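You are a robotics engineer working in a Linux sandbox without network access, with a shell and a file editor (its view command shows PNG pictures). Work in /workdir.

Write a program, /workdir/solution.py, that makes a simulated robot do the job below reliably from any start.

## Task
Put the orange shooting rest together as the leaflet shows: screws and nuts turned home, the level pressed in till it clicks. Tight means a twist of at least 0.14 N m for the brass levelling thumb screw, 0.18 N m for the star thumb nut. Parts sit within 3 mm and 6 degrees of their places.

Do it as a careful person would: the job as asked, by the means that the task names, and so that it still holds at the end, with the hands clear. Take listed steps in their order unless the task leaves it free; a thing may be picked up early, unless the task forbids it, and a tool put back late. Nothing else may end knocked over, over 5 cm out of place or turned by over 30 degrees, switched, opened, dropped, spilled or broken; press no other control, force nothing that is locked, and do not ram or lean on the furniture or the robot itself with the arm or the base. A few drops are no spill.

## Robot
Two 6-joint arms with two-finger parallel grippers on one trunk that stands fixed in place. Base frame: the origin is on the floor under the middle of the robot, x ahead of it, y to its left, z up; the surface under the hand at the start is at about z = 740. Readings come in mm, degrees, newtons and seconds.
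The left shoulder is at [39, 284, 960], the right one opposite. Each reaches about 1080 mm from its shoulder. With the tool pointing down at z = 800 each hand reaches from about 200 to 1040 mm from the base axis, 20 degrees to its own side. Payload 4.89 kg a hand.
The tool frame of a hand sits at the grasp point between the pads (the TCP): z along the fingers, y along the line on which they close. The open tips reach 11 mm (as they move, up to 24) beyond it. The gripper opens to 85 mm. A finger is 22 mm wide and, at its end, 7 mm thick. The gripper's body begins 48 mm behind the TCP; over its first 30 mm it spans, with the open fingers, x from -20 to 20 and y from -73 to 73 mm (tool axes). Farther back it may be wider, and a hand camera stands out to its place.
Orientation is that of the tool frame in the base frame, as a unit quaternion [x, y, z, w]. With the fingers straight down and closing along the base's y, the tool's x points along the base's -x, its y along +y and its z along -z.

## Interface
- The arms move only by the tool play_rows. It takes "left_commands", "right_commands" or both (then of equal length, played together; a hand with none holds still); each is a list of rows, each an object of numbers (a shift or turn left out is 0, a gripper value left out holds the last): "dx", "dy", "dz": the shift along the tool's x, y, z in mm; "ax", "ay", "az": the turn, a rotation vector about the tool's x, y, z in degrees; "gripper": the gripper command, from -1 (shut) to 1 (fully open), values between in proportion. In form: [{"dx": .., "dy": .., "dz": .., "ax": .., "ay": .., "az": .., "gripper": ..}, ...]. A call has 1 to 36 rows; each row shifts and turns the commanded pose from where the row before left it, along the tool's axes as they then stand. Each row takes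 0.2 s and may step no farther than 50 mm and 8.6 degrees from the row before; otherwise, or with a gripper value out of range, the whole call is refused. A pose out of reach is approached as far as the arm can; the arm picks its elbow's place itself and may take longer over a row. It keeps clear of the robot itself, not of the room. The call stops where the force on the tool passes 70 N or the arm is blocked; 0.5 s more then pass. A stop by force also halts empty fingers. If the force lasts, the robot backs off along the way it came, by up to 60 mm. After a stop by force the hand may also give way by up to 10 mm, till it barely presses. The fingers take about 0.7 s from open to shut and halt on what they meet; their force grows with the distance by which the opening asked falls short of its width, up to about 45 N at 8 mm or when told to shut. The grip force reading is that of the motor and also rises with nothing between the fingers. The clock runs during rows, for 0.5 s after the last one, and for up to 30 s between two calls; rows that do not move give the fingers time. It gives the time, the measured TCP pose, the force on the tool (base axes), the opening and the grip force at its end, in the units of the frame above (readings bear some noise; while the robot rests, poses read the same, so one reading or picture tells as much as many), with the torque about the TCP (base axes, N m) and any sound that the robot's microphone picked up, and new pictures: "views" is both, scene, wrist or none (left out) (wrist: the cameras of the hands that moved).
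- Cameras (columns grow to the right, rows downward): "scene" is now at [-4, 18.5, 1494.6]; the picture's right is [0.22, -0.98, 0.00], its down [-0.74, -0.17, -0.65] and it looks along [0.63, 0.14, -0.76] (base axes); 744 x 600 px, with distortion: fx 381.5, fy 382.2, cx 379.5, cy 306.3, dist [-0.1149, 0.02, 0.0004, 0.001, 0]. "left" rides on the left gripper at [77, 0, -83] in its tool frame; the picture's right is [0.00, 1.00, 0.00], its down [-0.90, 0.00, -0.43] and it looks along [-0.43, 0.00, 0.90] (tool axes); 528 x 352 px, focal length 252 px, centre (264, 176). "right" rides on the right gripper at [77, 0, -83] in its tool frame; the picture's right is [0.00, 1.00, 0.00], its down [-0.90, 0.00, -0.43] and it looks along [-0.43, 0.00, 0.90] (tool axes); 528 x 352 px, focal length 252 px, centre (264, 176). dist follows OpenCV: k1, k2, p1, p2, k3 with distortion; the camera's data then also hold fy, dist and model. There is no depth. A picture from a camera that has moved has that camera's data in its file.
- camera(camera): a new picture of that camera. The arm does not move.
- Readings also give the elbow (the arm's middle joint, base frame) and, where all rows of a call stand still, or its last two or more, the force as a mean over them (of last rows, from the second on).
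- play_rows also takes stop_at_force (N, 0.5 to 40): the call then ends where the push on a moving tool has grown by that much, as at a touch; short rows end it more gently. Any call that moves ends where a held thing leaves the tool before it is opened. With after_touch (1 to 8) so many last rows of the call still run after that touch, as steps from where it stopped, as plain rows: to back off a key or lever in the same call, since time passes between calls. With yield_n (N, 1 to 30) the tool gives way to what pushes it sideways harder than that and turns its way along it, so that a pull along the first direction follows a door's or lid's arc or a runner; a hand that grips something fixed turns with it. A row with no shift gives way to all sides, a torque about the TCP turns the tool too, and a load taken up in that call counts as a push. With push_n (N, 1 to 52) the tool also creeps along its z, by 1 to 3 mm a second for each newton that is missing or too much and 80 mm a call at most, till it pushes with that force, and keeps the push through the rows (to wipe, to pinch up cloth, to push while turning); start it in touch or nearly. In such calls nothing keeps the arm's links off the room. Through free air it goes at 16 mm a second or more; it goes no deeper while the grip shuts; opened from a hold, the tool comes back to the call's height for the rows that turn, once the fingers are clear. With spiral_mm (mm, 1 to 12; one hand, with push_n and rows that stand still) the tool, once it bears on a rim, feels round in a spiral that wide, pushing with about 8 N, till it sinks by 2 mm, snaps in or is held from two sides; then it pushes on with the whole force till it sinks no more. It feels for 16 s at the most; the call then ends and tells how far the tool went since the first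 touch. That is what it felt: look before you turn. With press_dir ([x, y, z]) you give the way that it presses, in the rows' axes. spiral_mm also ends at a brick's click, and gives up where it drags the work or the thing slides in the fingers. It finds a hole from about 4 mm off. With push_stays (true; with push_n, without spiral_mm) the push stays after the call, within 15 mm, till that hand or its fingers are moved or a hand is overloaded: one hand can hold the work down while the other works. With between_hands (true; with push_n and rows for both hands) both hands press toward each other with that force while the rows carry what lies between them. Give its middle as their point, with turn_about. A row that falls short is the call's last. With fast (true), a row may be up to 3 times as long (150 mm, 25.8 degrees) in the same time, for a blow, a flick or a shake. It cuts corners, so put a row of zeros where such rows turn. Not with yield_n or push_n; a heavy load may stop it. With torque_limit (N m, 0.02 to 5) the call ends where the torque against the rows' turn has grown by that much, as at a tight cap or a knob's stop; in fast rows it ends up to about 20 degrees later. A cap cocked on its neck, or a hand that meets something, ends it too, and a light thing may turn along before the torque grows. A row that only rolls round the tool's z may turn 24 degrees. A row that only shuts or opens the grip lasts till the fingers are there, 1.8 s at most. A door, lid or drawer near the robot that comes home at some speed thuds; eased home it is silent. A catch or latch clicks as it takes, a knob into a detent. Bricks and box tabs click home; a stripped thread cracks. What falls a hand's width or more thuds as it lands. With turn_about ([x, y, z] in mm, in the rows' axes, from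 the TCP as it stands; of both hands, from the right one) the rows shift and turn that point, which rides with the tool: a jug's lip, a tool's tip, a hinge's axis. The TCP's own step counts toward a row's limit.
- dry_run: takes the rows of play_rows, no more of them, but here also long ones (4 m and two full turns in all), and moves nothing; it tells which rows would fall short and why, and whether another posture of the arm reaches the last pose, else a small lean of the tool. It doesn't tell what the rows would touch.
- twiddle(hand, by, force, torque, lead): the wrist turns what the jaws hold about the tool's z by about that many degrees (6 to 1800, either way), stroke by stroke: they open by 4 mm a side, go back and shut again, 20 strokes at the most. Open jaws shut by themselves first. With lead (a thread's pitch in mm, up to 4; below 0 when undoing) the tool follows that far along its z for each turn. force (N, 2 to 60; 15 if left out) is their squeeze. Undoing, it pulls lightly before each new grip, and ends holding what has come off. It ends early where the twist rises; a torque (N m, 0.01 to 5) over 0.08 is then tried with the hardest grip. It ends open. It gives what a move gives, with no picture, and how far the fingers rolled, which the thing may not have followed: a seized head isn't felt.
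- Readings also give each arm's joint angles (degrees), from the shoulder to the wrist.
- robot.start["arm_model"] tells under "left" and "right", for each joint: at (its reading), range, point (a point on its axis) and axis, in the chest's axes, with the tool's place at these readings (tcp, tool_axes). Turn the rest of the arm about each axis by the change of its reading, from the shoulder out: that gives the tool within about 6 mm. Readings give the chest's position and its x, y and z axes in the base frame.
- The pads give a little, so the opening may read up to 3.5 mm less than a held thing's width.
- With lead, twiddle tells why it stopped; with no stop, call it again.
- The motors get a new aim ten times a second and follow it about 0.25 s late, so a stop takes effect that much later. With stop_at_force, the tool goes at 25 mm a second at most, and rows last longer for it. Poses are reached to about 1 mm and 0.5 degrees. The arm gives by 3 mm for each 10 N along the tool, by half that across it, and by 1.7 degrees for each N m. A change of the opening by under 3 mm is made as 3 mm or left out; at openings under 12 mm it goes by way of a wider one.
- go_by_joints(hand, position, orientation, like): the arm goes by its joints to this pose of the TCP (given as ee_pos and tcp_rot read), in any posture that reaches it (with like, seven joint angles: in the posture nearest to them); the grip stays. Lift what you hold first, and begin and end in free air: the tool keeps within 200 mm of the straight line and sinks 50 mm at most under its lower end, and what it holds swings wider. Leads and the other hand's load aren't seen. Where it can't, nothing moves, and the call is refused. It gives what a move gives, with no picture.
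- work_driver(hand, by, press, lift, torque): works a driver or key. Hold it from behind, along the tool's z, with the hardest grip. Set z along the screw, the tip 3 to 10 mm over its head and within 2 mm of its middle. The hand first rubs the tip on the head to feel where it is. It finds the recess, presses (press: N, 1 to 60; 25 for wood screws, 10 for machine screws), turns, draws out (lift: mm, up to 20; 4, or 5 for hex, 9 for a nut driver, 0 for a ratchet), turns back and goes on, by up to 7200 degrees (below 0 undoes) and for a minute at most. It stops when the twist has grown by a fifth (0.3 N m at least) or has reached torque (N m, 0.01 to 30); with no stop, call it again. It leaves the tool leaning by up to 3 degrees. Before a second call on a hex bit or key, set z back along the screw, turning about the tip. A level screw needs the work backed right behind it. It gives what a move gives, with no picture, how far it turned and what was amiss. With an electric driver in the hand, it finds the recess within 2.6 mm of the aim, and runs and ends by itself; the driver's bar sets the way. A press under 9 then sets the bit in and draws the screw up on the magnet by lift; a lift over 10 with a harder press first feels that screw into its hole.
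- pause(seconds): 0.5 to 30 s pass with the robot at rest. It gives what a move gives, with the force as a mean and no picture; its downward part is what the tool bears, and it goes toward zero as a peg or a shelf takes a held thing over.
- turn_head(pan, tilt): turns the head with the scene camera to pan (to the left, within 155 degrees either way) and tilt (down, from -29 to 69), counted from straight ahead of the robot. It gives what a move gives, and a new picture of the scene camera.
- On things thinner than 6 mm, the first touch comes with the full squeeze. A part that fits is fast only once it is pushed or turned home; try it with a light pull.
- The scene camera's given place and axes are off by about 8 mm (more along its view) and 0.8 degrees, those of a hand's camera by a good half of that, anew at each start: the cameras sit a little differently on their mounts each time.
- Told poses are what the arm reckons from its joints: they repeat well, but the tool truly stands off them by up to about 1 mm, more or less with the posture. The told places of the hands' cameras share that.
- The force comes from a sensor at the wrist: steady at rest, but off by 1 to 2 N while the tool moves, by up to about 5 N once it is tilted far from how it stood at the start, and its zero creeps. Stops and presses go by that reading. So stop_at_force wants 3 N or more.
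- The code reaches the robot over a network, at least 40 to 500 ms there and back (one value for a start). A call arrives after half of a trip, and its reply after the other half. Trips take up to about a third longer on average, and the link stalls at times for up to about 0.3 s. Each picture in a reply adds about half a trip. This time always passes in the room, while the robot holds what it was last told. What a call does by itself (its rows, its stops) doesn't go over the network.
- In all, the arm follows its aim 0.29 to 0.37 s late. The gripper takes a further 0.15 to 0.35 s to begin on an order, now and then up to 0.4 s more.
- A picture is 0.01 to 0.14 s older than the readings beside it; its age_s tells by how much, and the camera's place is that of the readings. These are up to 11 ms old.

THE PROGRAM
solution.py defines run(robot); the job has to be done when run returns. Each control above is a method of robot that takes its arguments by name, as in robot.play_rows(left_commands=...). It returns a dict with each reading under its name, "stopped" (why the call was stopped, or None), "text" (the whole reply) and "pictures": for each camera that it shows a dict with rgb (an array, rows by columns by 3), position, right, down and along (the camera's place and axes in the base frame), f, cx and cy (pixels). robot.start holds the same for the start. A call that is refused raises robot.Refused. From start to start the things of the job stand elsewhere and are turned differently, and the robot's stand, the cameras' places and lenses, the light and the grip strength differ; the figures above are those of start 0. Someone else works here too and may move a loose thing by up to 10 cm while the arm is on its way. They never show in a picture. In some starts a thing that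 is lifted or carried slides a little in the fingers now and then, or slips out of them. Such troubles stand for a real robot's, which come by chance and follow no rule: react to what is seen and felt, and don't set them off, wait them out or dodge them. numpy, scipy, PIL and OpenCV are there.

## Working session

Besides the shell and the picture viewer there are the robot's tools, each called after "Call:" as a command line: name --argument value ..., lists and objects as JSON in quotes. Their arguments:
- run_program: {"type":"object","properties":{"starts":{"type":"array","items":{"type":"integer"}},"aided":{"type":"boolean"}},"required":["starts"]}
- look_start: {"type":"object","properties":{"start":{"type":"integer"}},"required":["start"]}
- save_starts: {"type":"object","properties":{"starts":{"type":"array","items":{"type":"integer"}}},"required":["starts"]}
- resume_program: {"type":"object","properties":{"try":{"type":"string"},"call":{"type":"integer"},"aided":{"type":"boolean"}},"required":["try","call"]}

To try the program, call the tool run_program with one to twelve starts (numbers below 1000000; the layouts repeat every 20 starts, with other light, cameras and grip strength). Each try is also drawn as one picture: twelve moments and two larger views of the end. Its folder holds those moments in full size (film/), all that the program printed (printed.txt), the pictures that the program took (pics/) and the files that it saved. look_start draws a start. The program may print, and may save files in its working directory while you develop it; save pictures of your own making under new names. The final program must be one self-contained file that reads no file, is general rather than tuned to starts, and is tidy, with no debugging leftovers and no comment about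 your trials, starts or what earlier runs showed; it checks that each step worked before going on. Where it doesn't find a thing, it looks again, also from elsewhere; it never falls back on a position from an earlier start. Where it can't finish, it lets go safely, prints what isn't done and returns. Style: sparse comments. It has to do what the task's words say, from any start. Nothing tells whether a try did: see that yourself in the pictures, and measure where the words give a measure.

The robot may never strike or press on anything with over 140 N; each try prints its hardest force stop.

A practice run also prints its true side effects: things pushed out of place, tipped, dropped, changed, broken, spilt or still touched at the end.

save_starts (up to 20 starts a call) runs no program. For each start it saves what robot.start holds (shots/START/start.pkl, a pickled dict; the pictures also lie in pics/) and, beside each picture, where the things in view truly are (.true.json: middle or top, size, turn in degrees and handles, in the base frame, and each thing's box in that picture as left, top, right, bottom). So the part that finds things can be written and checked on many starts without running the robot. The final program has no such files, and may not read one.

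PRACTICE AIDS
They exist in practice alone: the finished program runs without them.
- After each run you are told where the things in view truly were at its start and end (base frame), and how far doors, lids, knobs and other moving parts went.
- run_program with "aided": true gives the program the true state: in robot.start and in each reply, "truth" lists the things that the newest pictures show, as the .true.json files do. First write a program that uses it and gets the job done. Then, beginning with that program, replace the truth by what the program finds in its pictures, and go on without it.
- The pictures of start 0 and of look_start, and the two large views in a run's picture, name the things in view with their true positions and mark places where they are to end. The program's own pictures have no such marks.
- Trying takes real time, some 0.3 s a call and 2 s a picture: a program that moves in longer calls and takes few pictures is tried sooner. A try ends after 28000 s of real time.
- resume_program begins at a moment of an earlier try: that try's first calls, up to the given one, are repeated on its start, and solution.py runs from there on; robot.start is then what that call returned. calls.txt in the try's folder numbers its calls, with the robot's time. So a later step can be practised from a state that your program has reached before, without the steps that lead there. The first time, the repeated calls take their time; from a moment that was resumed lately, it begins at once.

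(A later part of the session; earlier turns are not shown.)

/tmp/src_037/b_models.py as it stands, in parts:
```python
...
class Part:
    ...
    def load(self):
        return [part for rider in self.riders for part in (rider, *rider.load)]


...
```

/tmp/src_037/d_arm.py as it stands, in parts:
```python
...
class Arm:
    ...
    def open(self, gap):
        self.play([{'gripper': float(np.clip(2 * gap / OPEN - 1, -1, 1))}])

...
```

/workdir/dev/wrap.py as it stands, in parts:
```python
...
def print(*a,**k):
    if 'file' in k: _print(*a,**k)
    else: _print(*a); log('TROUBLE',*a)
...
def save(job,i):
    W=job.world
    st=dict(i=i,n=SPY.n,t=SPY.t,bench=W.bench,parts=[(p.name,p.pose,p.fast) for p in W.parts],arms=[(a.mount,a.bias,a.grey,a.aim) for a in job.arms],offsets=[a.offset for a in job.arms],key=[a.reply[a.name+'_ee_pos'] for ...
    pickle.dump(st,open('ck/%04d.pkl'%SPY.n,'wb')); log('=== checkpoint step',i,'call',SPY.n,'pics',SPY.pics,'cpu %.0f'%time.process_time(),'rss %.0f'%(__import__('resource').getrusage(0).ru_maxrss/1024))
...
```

```bash
cd /workdir && ls runs/038_start611/film | head -20; ls runs/038_start611/pics | wc -l; cat dev/raw.py; awk '{print}' runs/038_start611/calls.txt | awk '{k=$4} k!=p || k=="twiddle" {printf "%s:%s:%s ", $1,$2,substr(k,1,3)} {p=k}' | cut -c1-3800
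```

```text
00_0s.png
01_36s.png
02_116s.png
03_172s.png
04_301s.png
05_518s.png
06_796s.png
07_1098s.png
08_1428s.png
09_1671s.png
10_2055s.png
11_2382s.png
990
from off import *
def raw_view(J,run,k,gap=85):
    f=glob.glob('/workdir/runs/%s/pics/%03d_*.json'%(run,k))[0][:-5]; p=json.load(open(f+'.json')); p['rgb']=np.array(Image.open(f+'.png').convert('RGB'))
    arm=[a for a in J.arms if a.name in f.split('/')[-1]][0]; arm.pose=pose_of(p)@inv(CAMERA); arm.gap=gap
    return View(p,arm)
def numbers(run): return sorted(k for f in glob.glob('/workdir/runs/%s/pics/*.json'%run) if 'true' not in f and 'scene' not in f for k in [int(f.split('/')[-1].split('_')[0])] if k)
def raw_setup(run,hub):
    J=job_for(int(run.split('start')[1])); W=J.world; W.set_bench(shift(*hub,752)); N=numbers(run)
    V=[raw_view(J,run,k) for k in N[:22]]
    for a in J.arms: J.lookout.set_grey(a,[v for v in V if v.arm is a][:5])
    W.set_bench(calibrate(J.arms,[v.expect([],16) for v in V],W.bench))
    for a,c in zip(J.arms,(V[2:7],V[12:17])): J.lookout.set_grey(a,c)
    return J,V
def seat_up(J,n):
    for name,seat in J.seats[:n]:
        p=[p for p in J.world.named(name) if not p.fast][0]; p.put(seat.pose); p.fast=True; seat.parent.riders.append(p)
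1:3.4:pla 3:5.1:cam 4:7.5:pla 5:7.6:cam 6:9.3:pla 7:9.4:cam 8:12.5:pla 9:12.6:cam 10:18.0:pla 11:18.1:cam 12:20.7:pla 13:20.8:cam 14:24.3:pla 15:24.4:cam 16:26.2:pla 17:26.3:cam 18:28.5:pla 19:28.7:cam 20:30.7:pla 21:30.8:cam 22:32.8:pla 23:32.9:cam 24:36.4:pla 25:36.5:cam 26:40.9:pla 28:47.2:cam 29:50.2:pla 30:50.3:cam 31:55.8:pla 32:55.9:cam 33:58.5:pla 34:58.6:cam 35:62.0:pla 36:62.1:cam 37:64.0:pla 38:64.1:cam 39:66.3:pla 40:66.4:cam 41:68.7:pla 42:68.8:cam 43:70.8:pla 44:70.9:cam 45:74.3:pla 46:74.4:cam 47:103.6:pla 49:107.3:cam 50:109.9:pla 51:110.0:cam 52:114.1:pla 53:114.2:cam 54:116.0:pla 55:116.1:cam 56:119.9:pla 57:120.0:cam 58:121.9:pla 59:122.0:cam 60:125.3:pla 61:125.4:cam 62:128.0:pla 63:128.1:cam 64:131.5:pla 65:131.6:cam 66:134.3:pla 67:134.3:cam 68:136.6:pla 70:140.7:cam 71:141.8:pla 81:163.9:cam 82:165.0:pla 90:179.8:cam 91:183.0:pla 92:183.1:cam 93:186.2:pla 94:186.3:cam 95:188.9:pla 96:189.0:cam 97:198.2:pla 99:203.5:cam 100:204.5:pla 109:221.0:cam 110:222.2:pla 117:240.2:cam 118:241.3:pla 121:301.3:twi 122:356.3:twi 123:420.1:twi 124:421.0:pla 128:426.6:cam 129:429.2:pla 130:429.3:cam 131:432.6:pla 132:432.7:cam 133:435.3:pla 134:435.4:cam 135:437.6:pla 137:441.4:cam 138:442.4:pla 149:461.1:cam 150:463.8:pla 151:463.9:cam 152:466.5:pla 153:466.6:cam 154:471.4:pla 155:471.5:cam 156:473.7:pla 157:473.8:cam 158:475.9:pla 159:475.9:cam 160:478.0:pla 161:478.1:cam 162:481.6:pla 163:481.7:cam 164:485.2:pla 165:485.2:cam 166:488.3:pla 167:488.4:cam 168:491.0:pla 169:491.1:cam 170:493.1:pla 172:498.2:cam 173:500.5:pla 174:500.6:cam 175:502.8:pla 176:502.9:cam 177:504.9:pla 178:505.0:cam 179:508.4:pla 180:508.5:cam 181:512.0:pla 182:512.1:cam 183:514.8:pla 184:514.9:cam 185:517.5:pla 186:517.6:cam 187:525.7:pla 189:529.5:cam 190:532.2:pla 191:532.3:cam 192:536.2:pla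 193:536.3:cam 194:539.0:pla 195:539.0:cam 196:543.7:pla 197:543.8:cam 198:547.1:pla 199:547.2:cam 200:549.5:pla 201:549.5:cam 202:551.6:pla 203:551.7:cam 204:553.7:pla 205:553.8:cam 206:557.2:pla 207:557.3:cam 208:560.8:pla 209:560.8:cam 210:563.9:pla 211:564.0:cam 212:566.6:pla 213:566.7:cam 214:568.7:pla 216:574.0:cam 217:576.2:pla 218:576.3:cam 219:578.5:pla 220:578.6:cam 221:580.6:pla 222:580.7:cam 223:584.2:pla 224:584.2:cam 225:587.7:pla 226:587.8:cam 227:590.4:pla 228:590.5:cam 229:593.1:pla 230:593.2:cam 231:598.4:pla 233:602.9:cam 234:605.1:pla 235:605.2:cam 236:607.6:pla 237:607.7:cam 238:609.8:pla 239:609.9:cam 240:612.7:pla 241:612.8:cam 242:615.6:pla 243:615.7:cam 244:618.4:pla 245:618.4:cam 246:621.1:pla 247:621.1:cam 248:623.6:pla 250:629.3:cam 251:631.5:pla 252:631.6:cam 253:634.0:pla 254:634.1:cam 255:636.0:pla 256:636.0:cam 257:639.5:pla 258:639.6:cam 259:642.6:pla 260:642.7:cam 261:645.5:pla 262:645.6:cam 263:648.5:pla 264:648.6:cam 265:654.2:pla 267:657.9:cam 268:660.2:pla 269:660.2:cam 270:662.7:pla 271:662.8:cam 272:664.8:pla 273:664.9:cam 274:668.0:pla 275:668.0:cam 276:671.1:pla 277:671.2:cam 278:674.2:pla 279:674.3:cam 280:676.8:pla 281:677.0:cam 282:680.7:pla 284:685.5:cam 285:687.8:pla 286:687.9:cam 287:690.3:pla 288:690.4:cam 289:692.5:pla 290:692.5:cam 291:696.0:pla 292:696.1:cam 293:699.5:pla 294:699.6:cam 295:702.8:pla 296:702.9:cam 297:705.8:pla 298:705.9:cam 299:712.0:pla 301:716.9:cam 302:719.5:pla 303:719.6:cam 304:722.5:pla 305:722.6:cam 306:725.3:pla 307:725.4:cam 308:728.0:pla 309:728.1:cam 310:730.2:pla 312:732.9:cam 313:734.0:pla 324:757.9:cam 325:759.0:pla 342:806.1:cam 343:808.8:pla 344:808.9:cam 345:811.5:pla 346:811.6:cam 347:816.9:pla 348:816.9:cam 349:819.3:pla 350:819.4:cam 351:821.4:pla 352:821.5:cam 353:823.5:pla 354:823.6:cam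 355:827.1:pla 356:827.1:cam 357:830.6:pla 358:830.7:cam 359:833.7:pla 360:833.8:cam 361:836.5:pla 362:836.5:cam 363:838.6:pla 365:843.8:cam 366:846.0:pla 367:846.1:cam 368:848.4:pla 36
```

View /workdir/runs/038_start611/film.png

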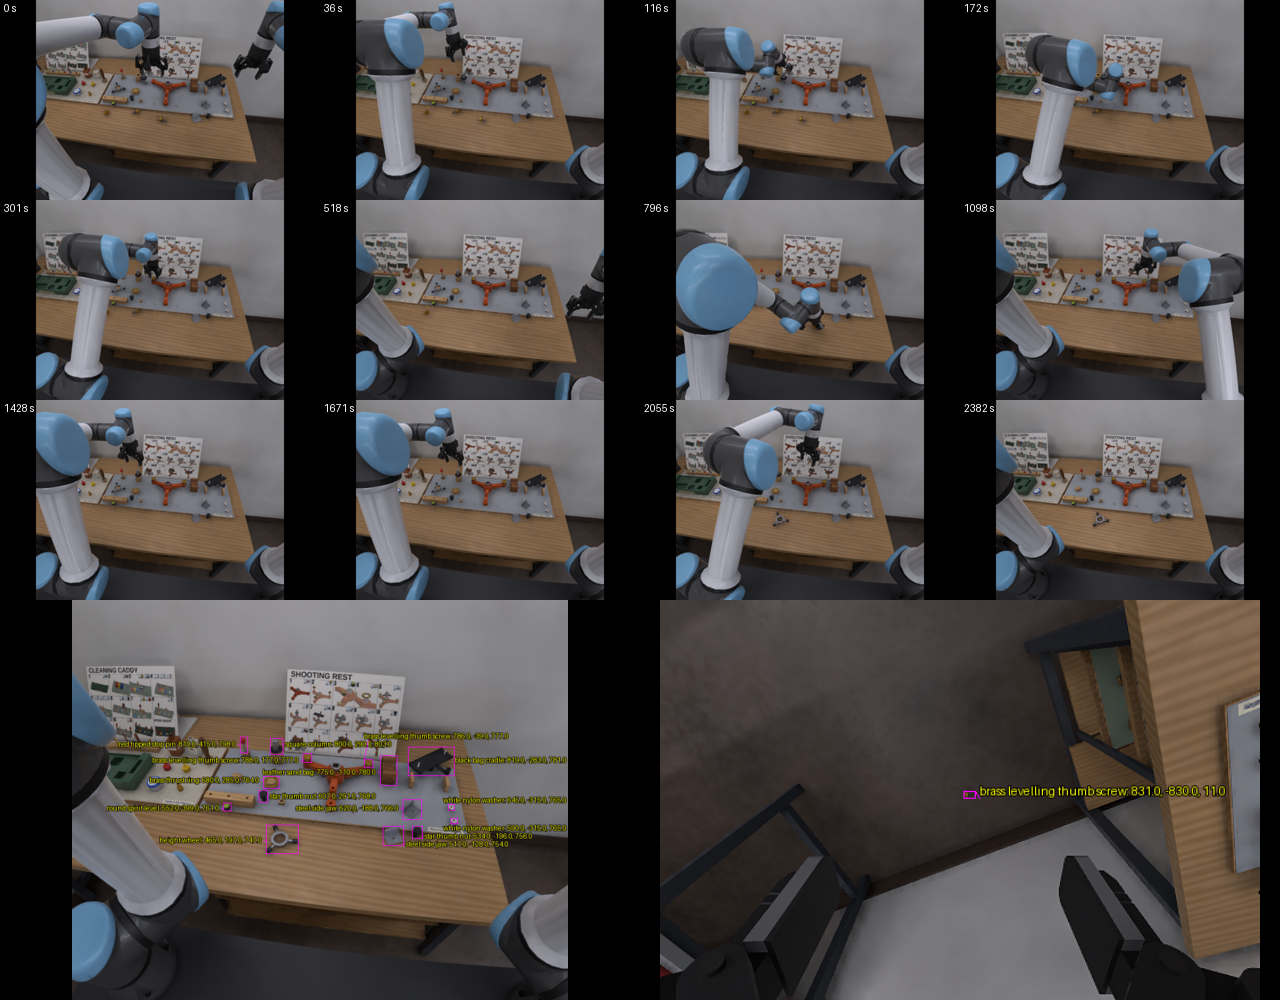

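```bash
cd /workdir && sed -n 135,150p runs/038_start611/calls.txt | tr '\n' ';'; echo; python - <<'E'
import glob,json,re
from PIL import Image, ImageDraw
R='runs/038_start611'
calls=[l.split() for l in open(R+'/calls.txt')]
cams=[(int(c[0]),c[1]) for c in calls if c[3]=='camera']
fs=sorted(f for f in glob.glob(R+'/pics/*.png') if not f.split('/')[-1].startswith('000'))
print(len(cams),len(fs))
i=[k for k,c in enumerate(cams) if c[0]==137][0]
im=Image.new('RGB',(528*3,352*2))
for n,k in enumerate(range(i-1,i+5)):
    p=Image.open(fs[k]).convert('RGB'); ImageDraw.Draw(p).text((4,4),'%s %s'%(fs[k].split('/')[-1],cams[k]),fill=(255,255,0)); im.paste(p,(528*(n%3),352*(n//3)))
    print(fs[k],cams[k],[round(v) for v in json.load(open(fs[k][:-4]+'.json'))['position']])
im.save('/tmp/s611.png')
E
```

```text
135 437.6 s play_rows;136 441.3 s play_rows;137 441.4 s camera;138 442.4 s play_rows;139 443.4 s play_rows;140 444.4 s play_rows;141 449.3 s play_rows;142 450.3 s play_rows;143 451.9 s play_rows;144 453.3 s play_rows;145 455.2 s play_rows;146 456.9 s play_rows;147 459.1 s play_rows;148 461.0 s play_rows;149 461.1 s camera;150 463.8 s play_rows;
492 492
runs/038_start611/pics/1021_left.png (134, '435.4') [681, 246, 1077]
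runs/038_start611/pics/1023_left.png (137, '441.4') [736, 209, 1076]
runs/038_start611/pics/1026_left.png (149, '461.1') [690, 118, 1078]
runs/038_start611/pics/1028_left.png (151, '463.9') [337, 201, 1078]
runs/038_start611/pics/1030_left.png (153, '466.6') [338, 500, 1078]
runs/038_start611/pics/1033_right.png (155, '471.5') [466, -40, 1076]
```

View /tmp/s611.png

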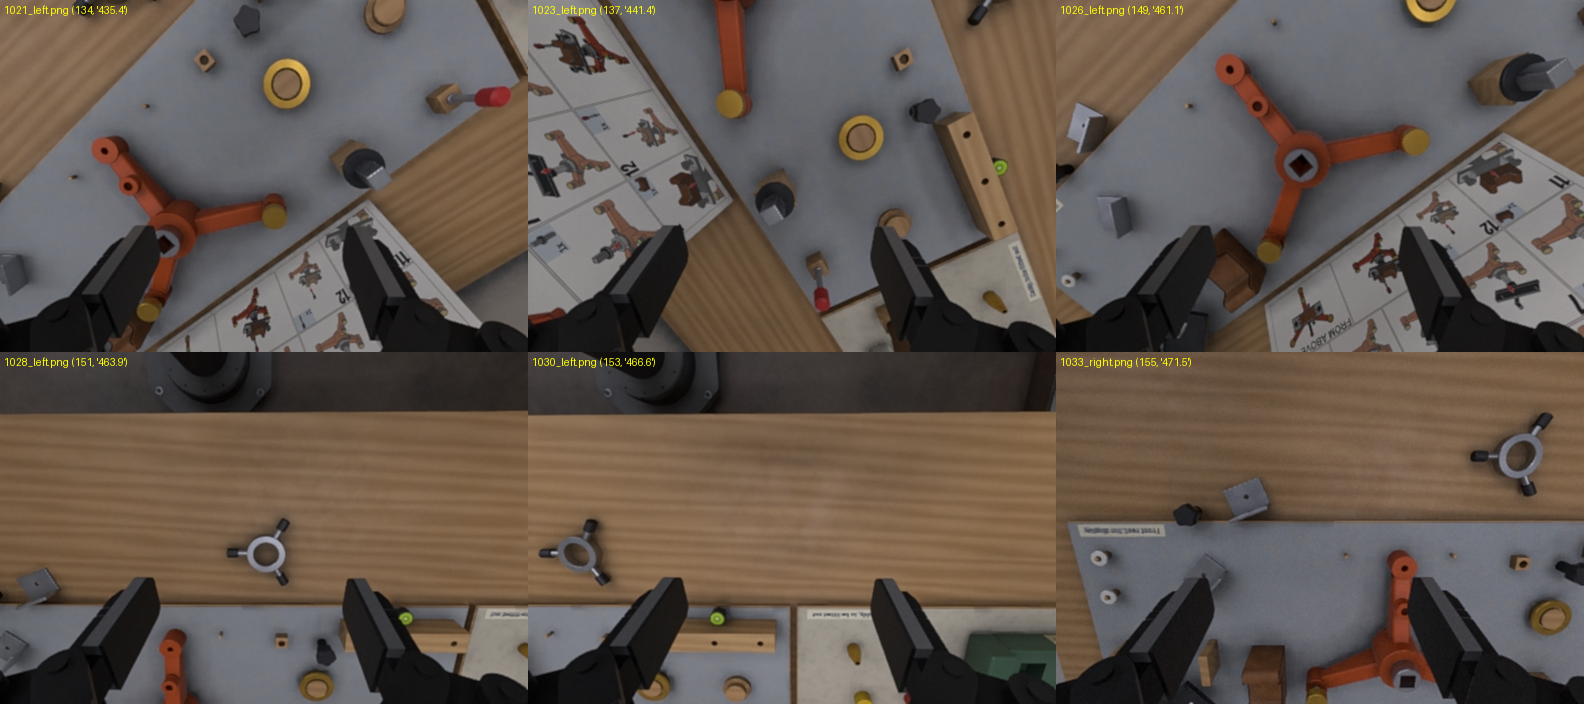

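```bash
cd /workdir && python - <<'E'
import glob,json,re
from PIL import Image, ImageDraw
R='runs/038_start611'
calls=[l.split() for l in open(R+'/calls.txt')]
cams=[(int(c[0]),c[1]) for c in calls if c[3]=='camera']
fs=sorted((f for f in glob.glob(R+'/pics/*.png') if not f.split('/')[-1].startswith('000')),key=lambda f:int(f.split('/')[-1].split('_')[0]))
i=[k for k,c in enumerate(cams) if c[0]==137][0]
im=Image.new('RGB',(528*3,352*2))
for n,k in enumerate(range(i-1,i+5)):
    p=Image.open(fs[k]).convert('RGB'); ImageDraw.Draw(p).text((4,4),'%s %s'%(fs[k].split('/')[-1],cams[k]),fill=(255,255,0)); im.paste(p,(528*(n%3),352*(n//3)))
    print(fs[k],cams[k],[round(v) for v in json.load(open(fs[k][:-4]+'.json'))['position']])
im.save('/tmp/s611.png')
E
```

```text
runs/038_start611/pics/162_left.png (134, '435.4') [429, 157, 848]
runs/038_start611/pics/165_left.png (137, '441.4') [466, 259, 909]
runs/038_start611/pics/178_left.png (149, '461.1') [647, 145, 1026]
runs/038_start611/pics/180_left.png (151, '463.9') [530, -6, 945]
runs/038_start611/pics/183_left.png (153, '466.6') [718, -47, 1026]
runs/038_start611/pics/185_left.png (155, '471.5') [468, 179, 1078]
```

View /tmp/s611.png

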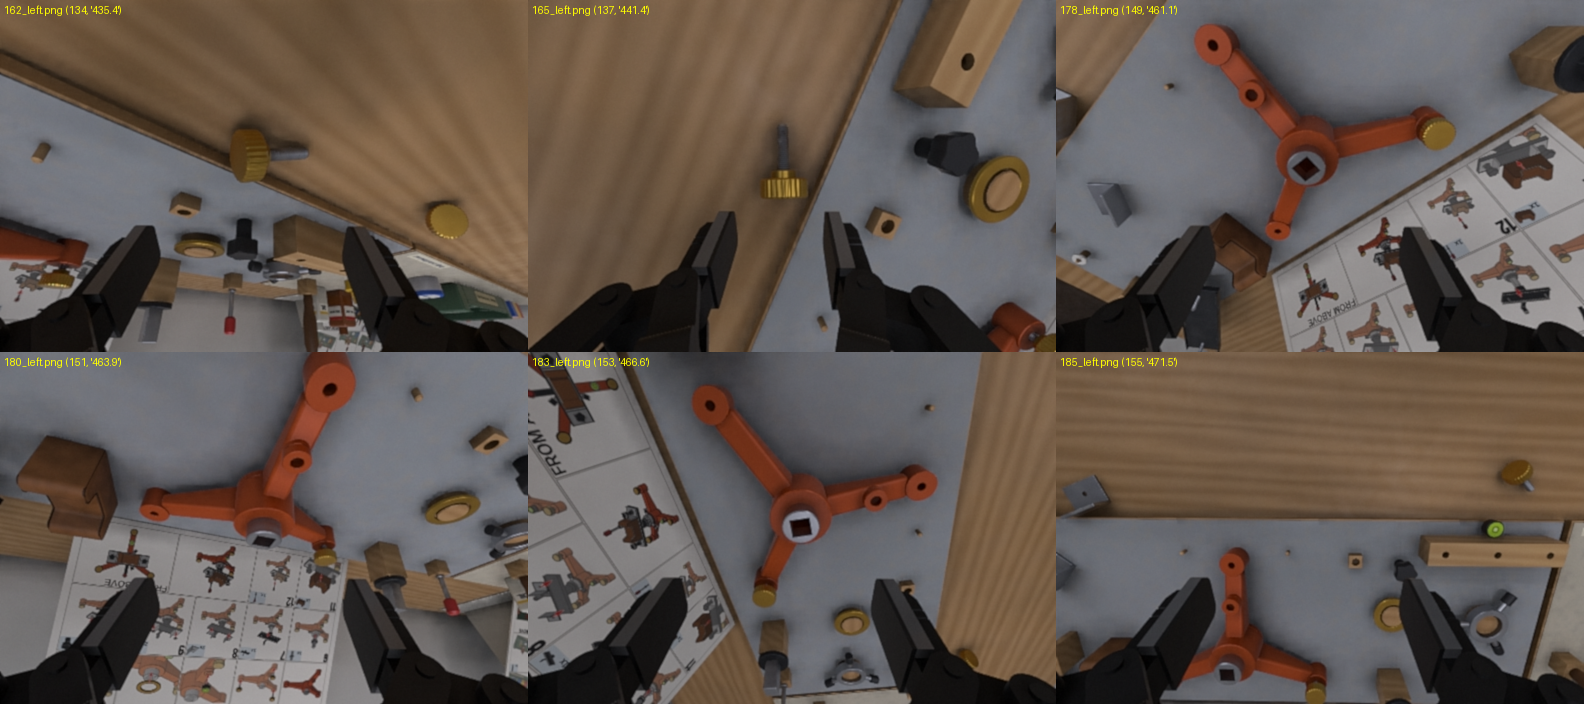

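```bash
cd /workdir && md5sum solution.py runs/037_start600/solution.py runs/038_start618/solution.py && grep -nE "open\(['\"]|pickle|truth|trace|imwrite|\.save" solution.py
```

```text
cc2b72c51736f197b8ca9923f534fceb  solution.py
cc2b72c51736f197b8ca9923f534fceb  runs/037_start600/solution.py
cc2b72c51736f197b8ca9923f534fceb  runs/038_start618/solution.py
```

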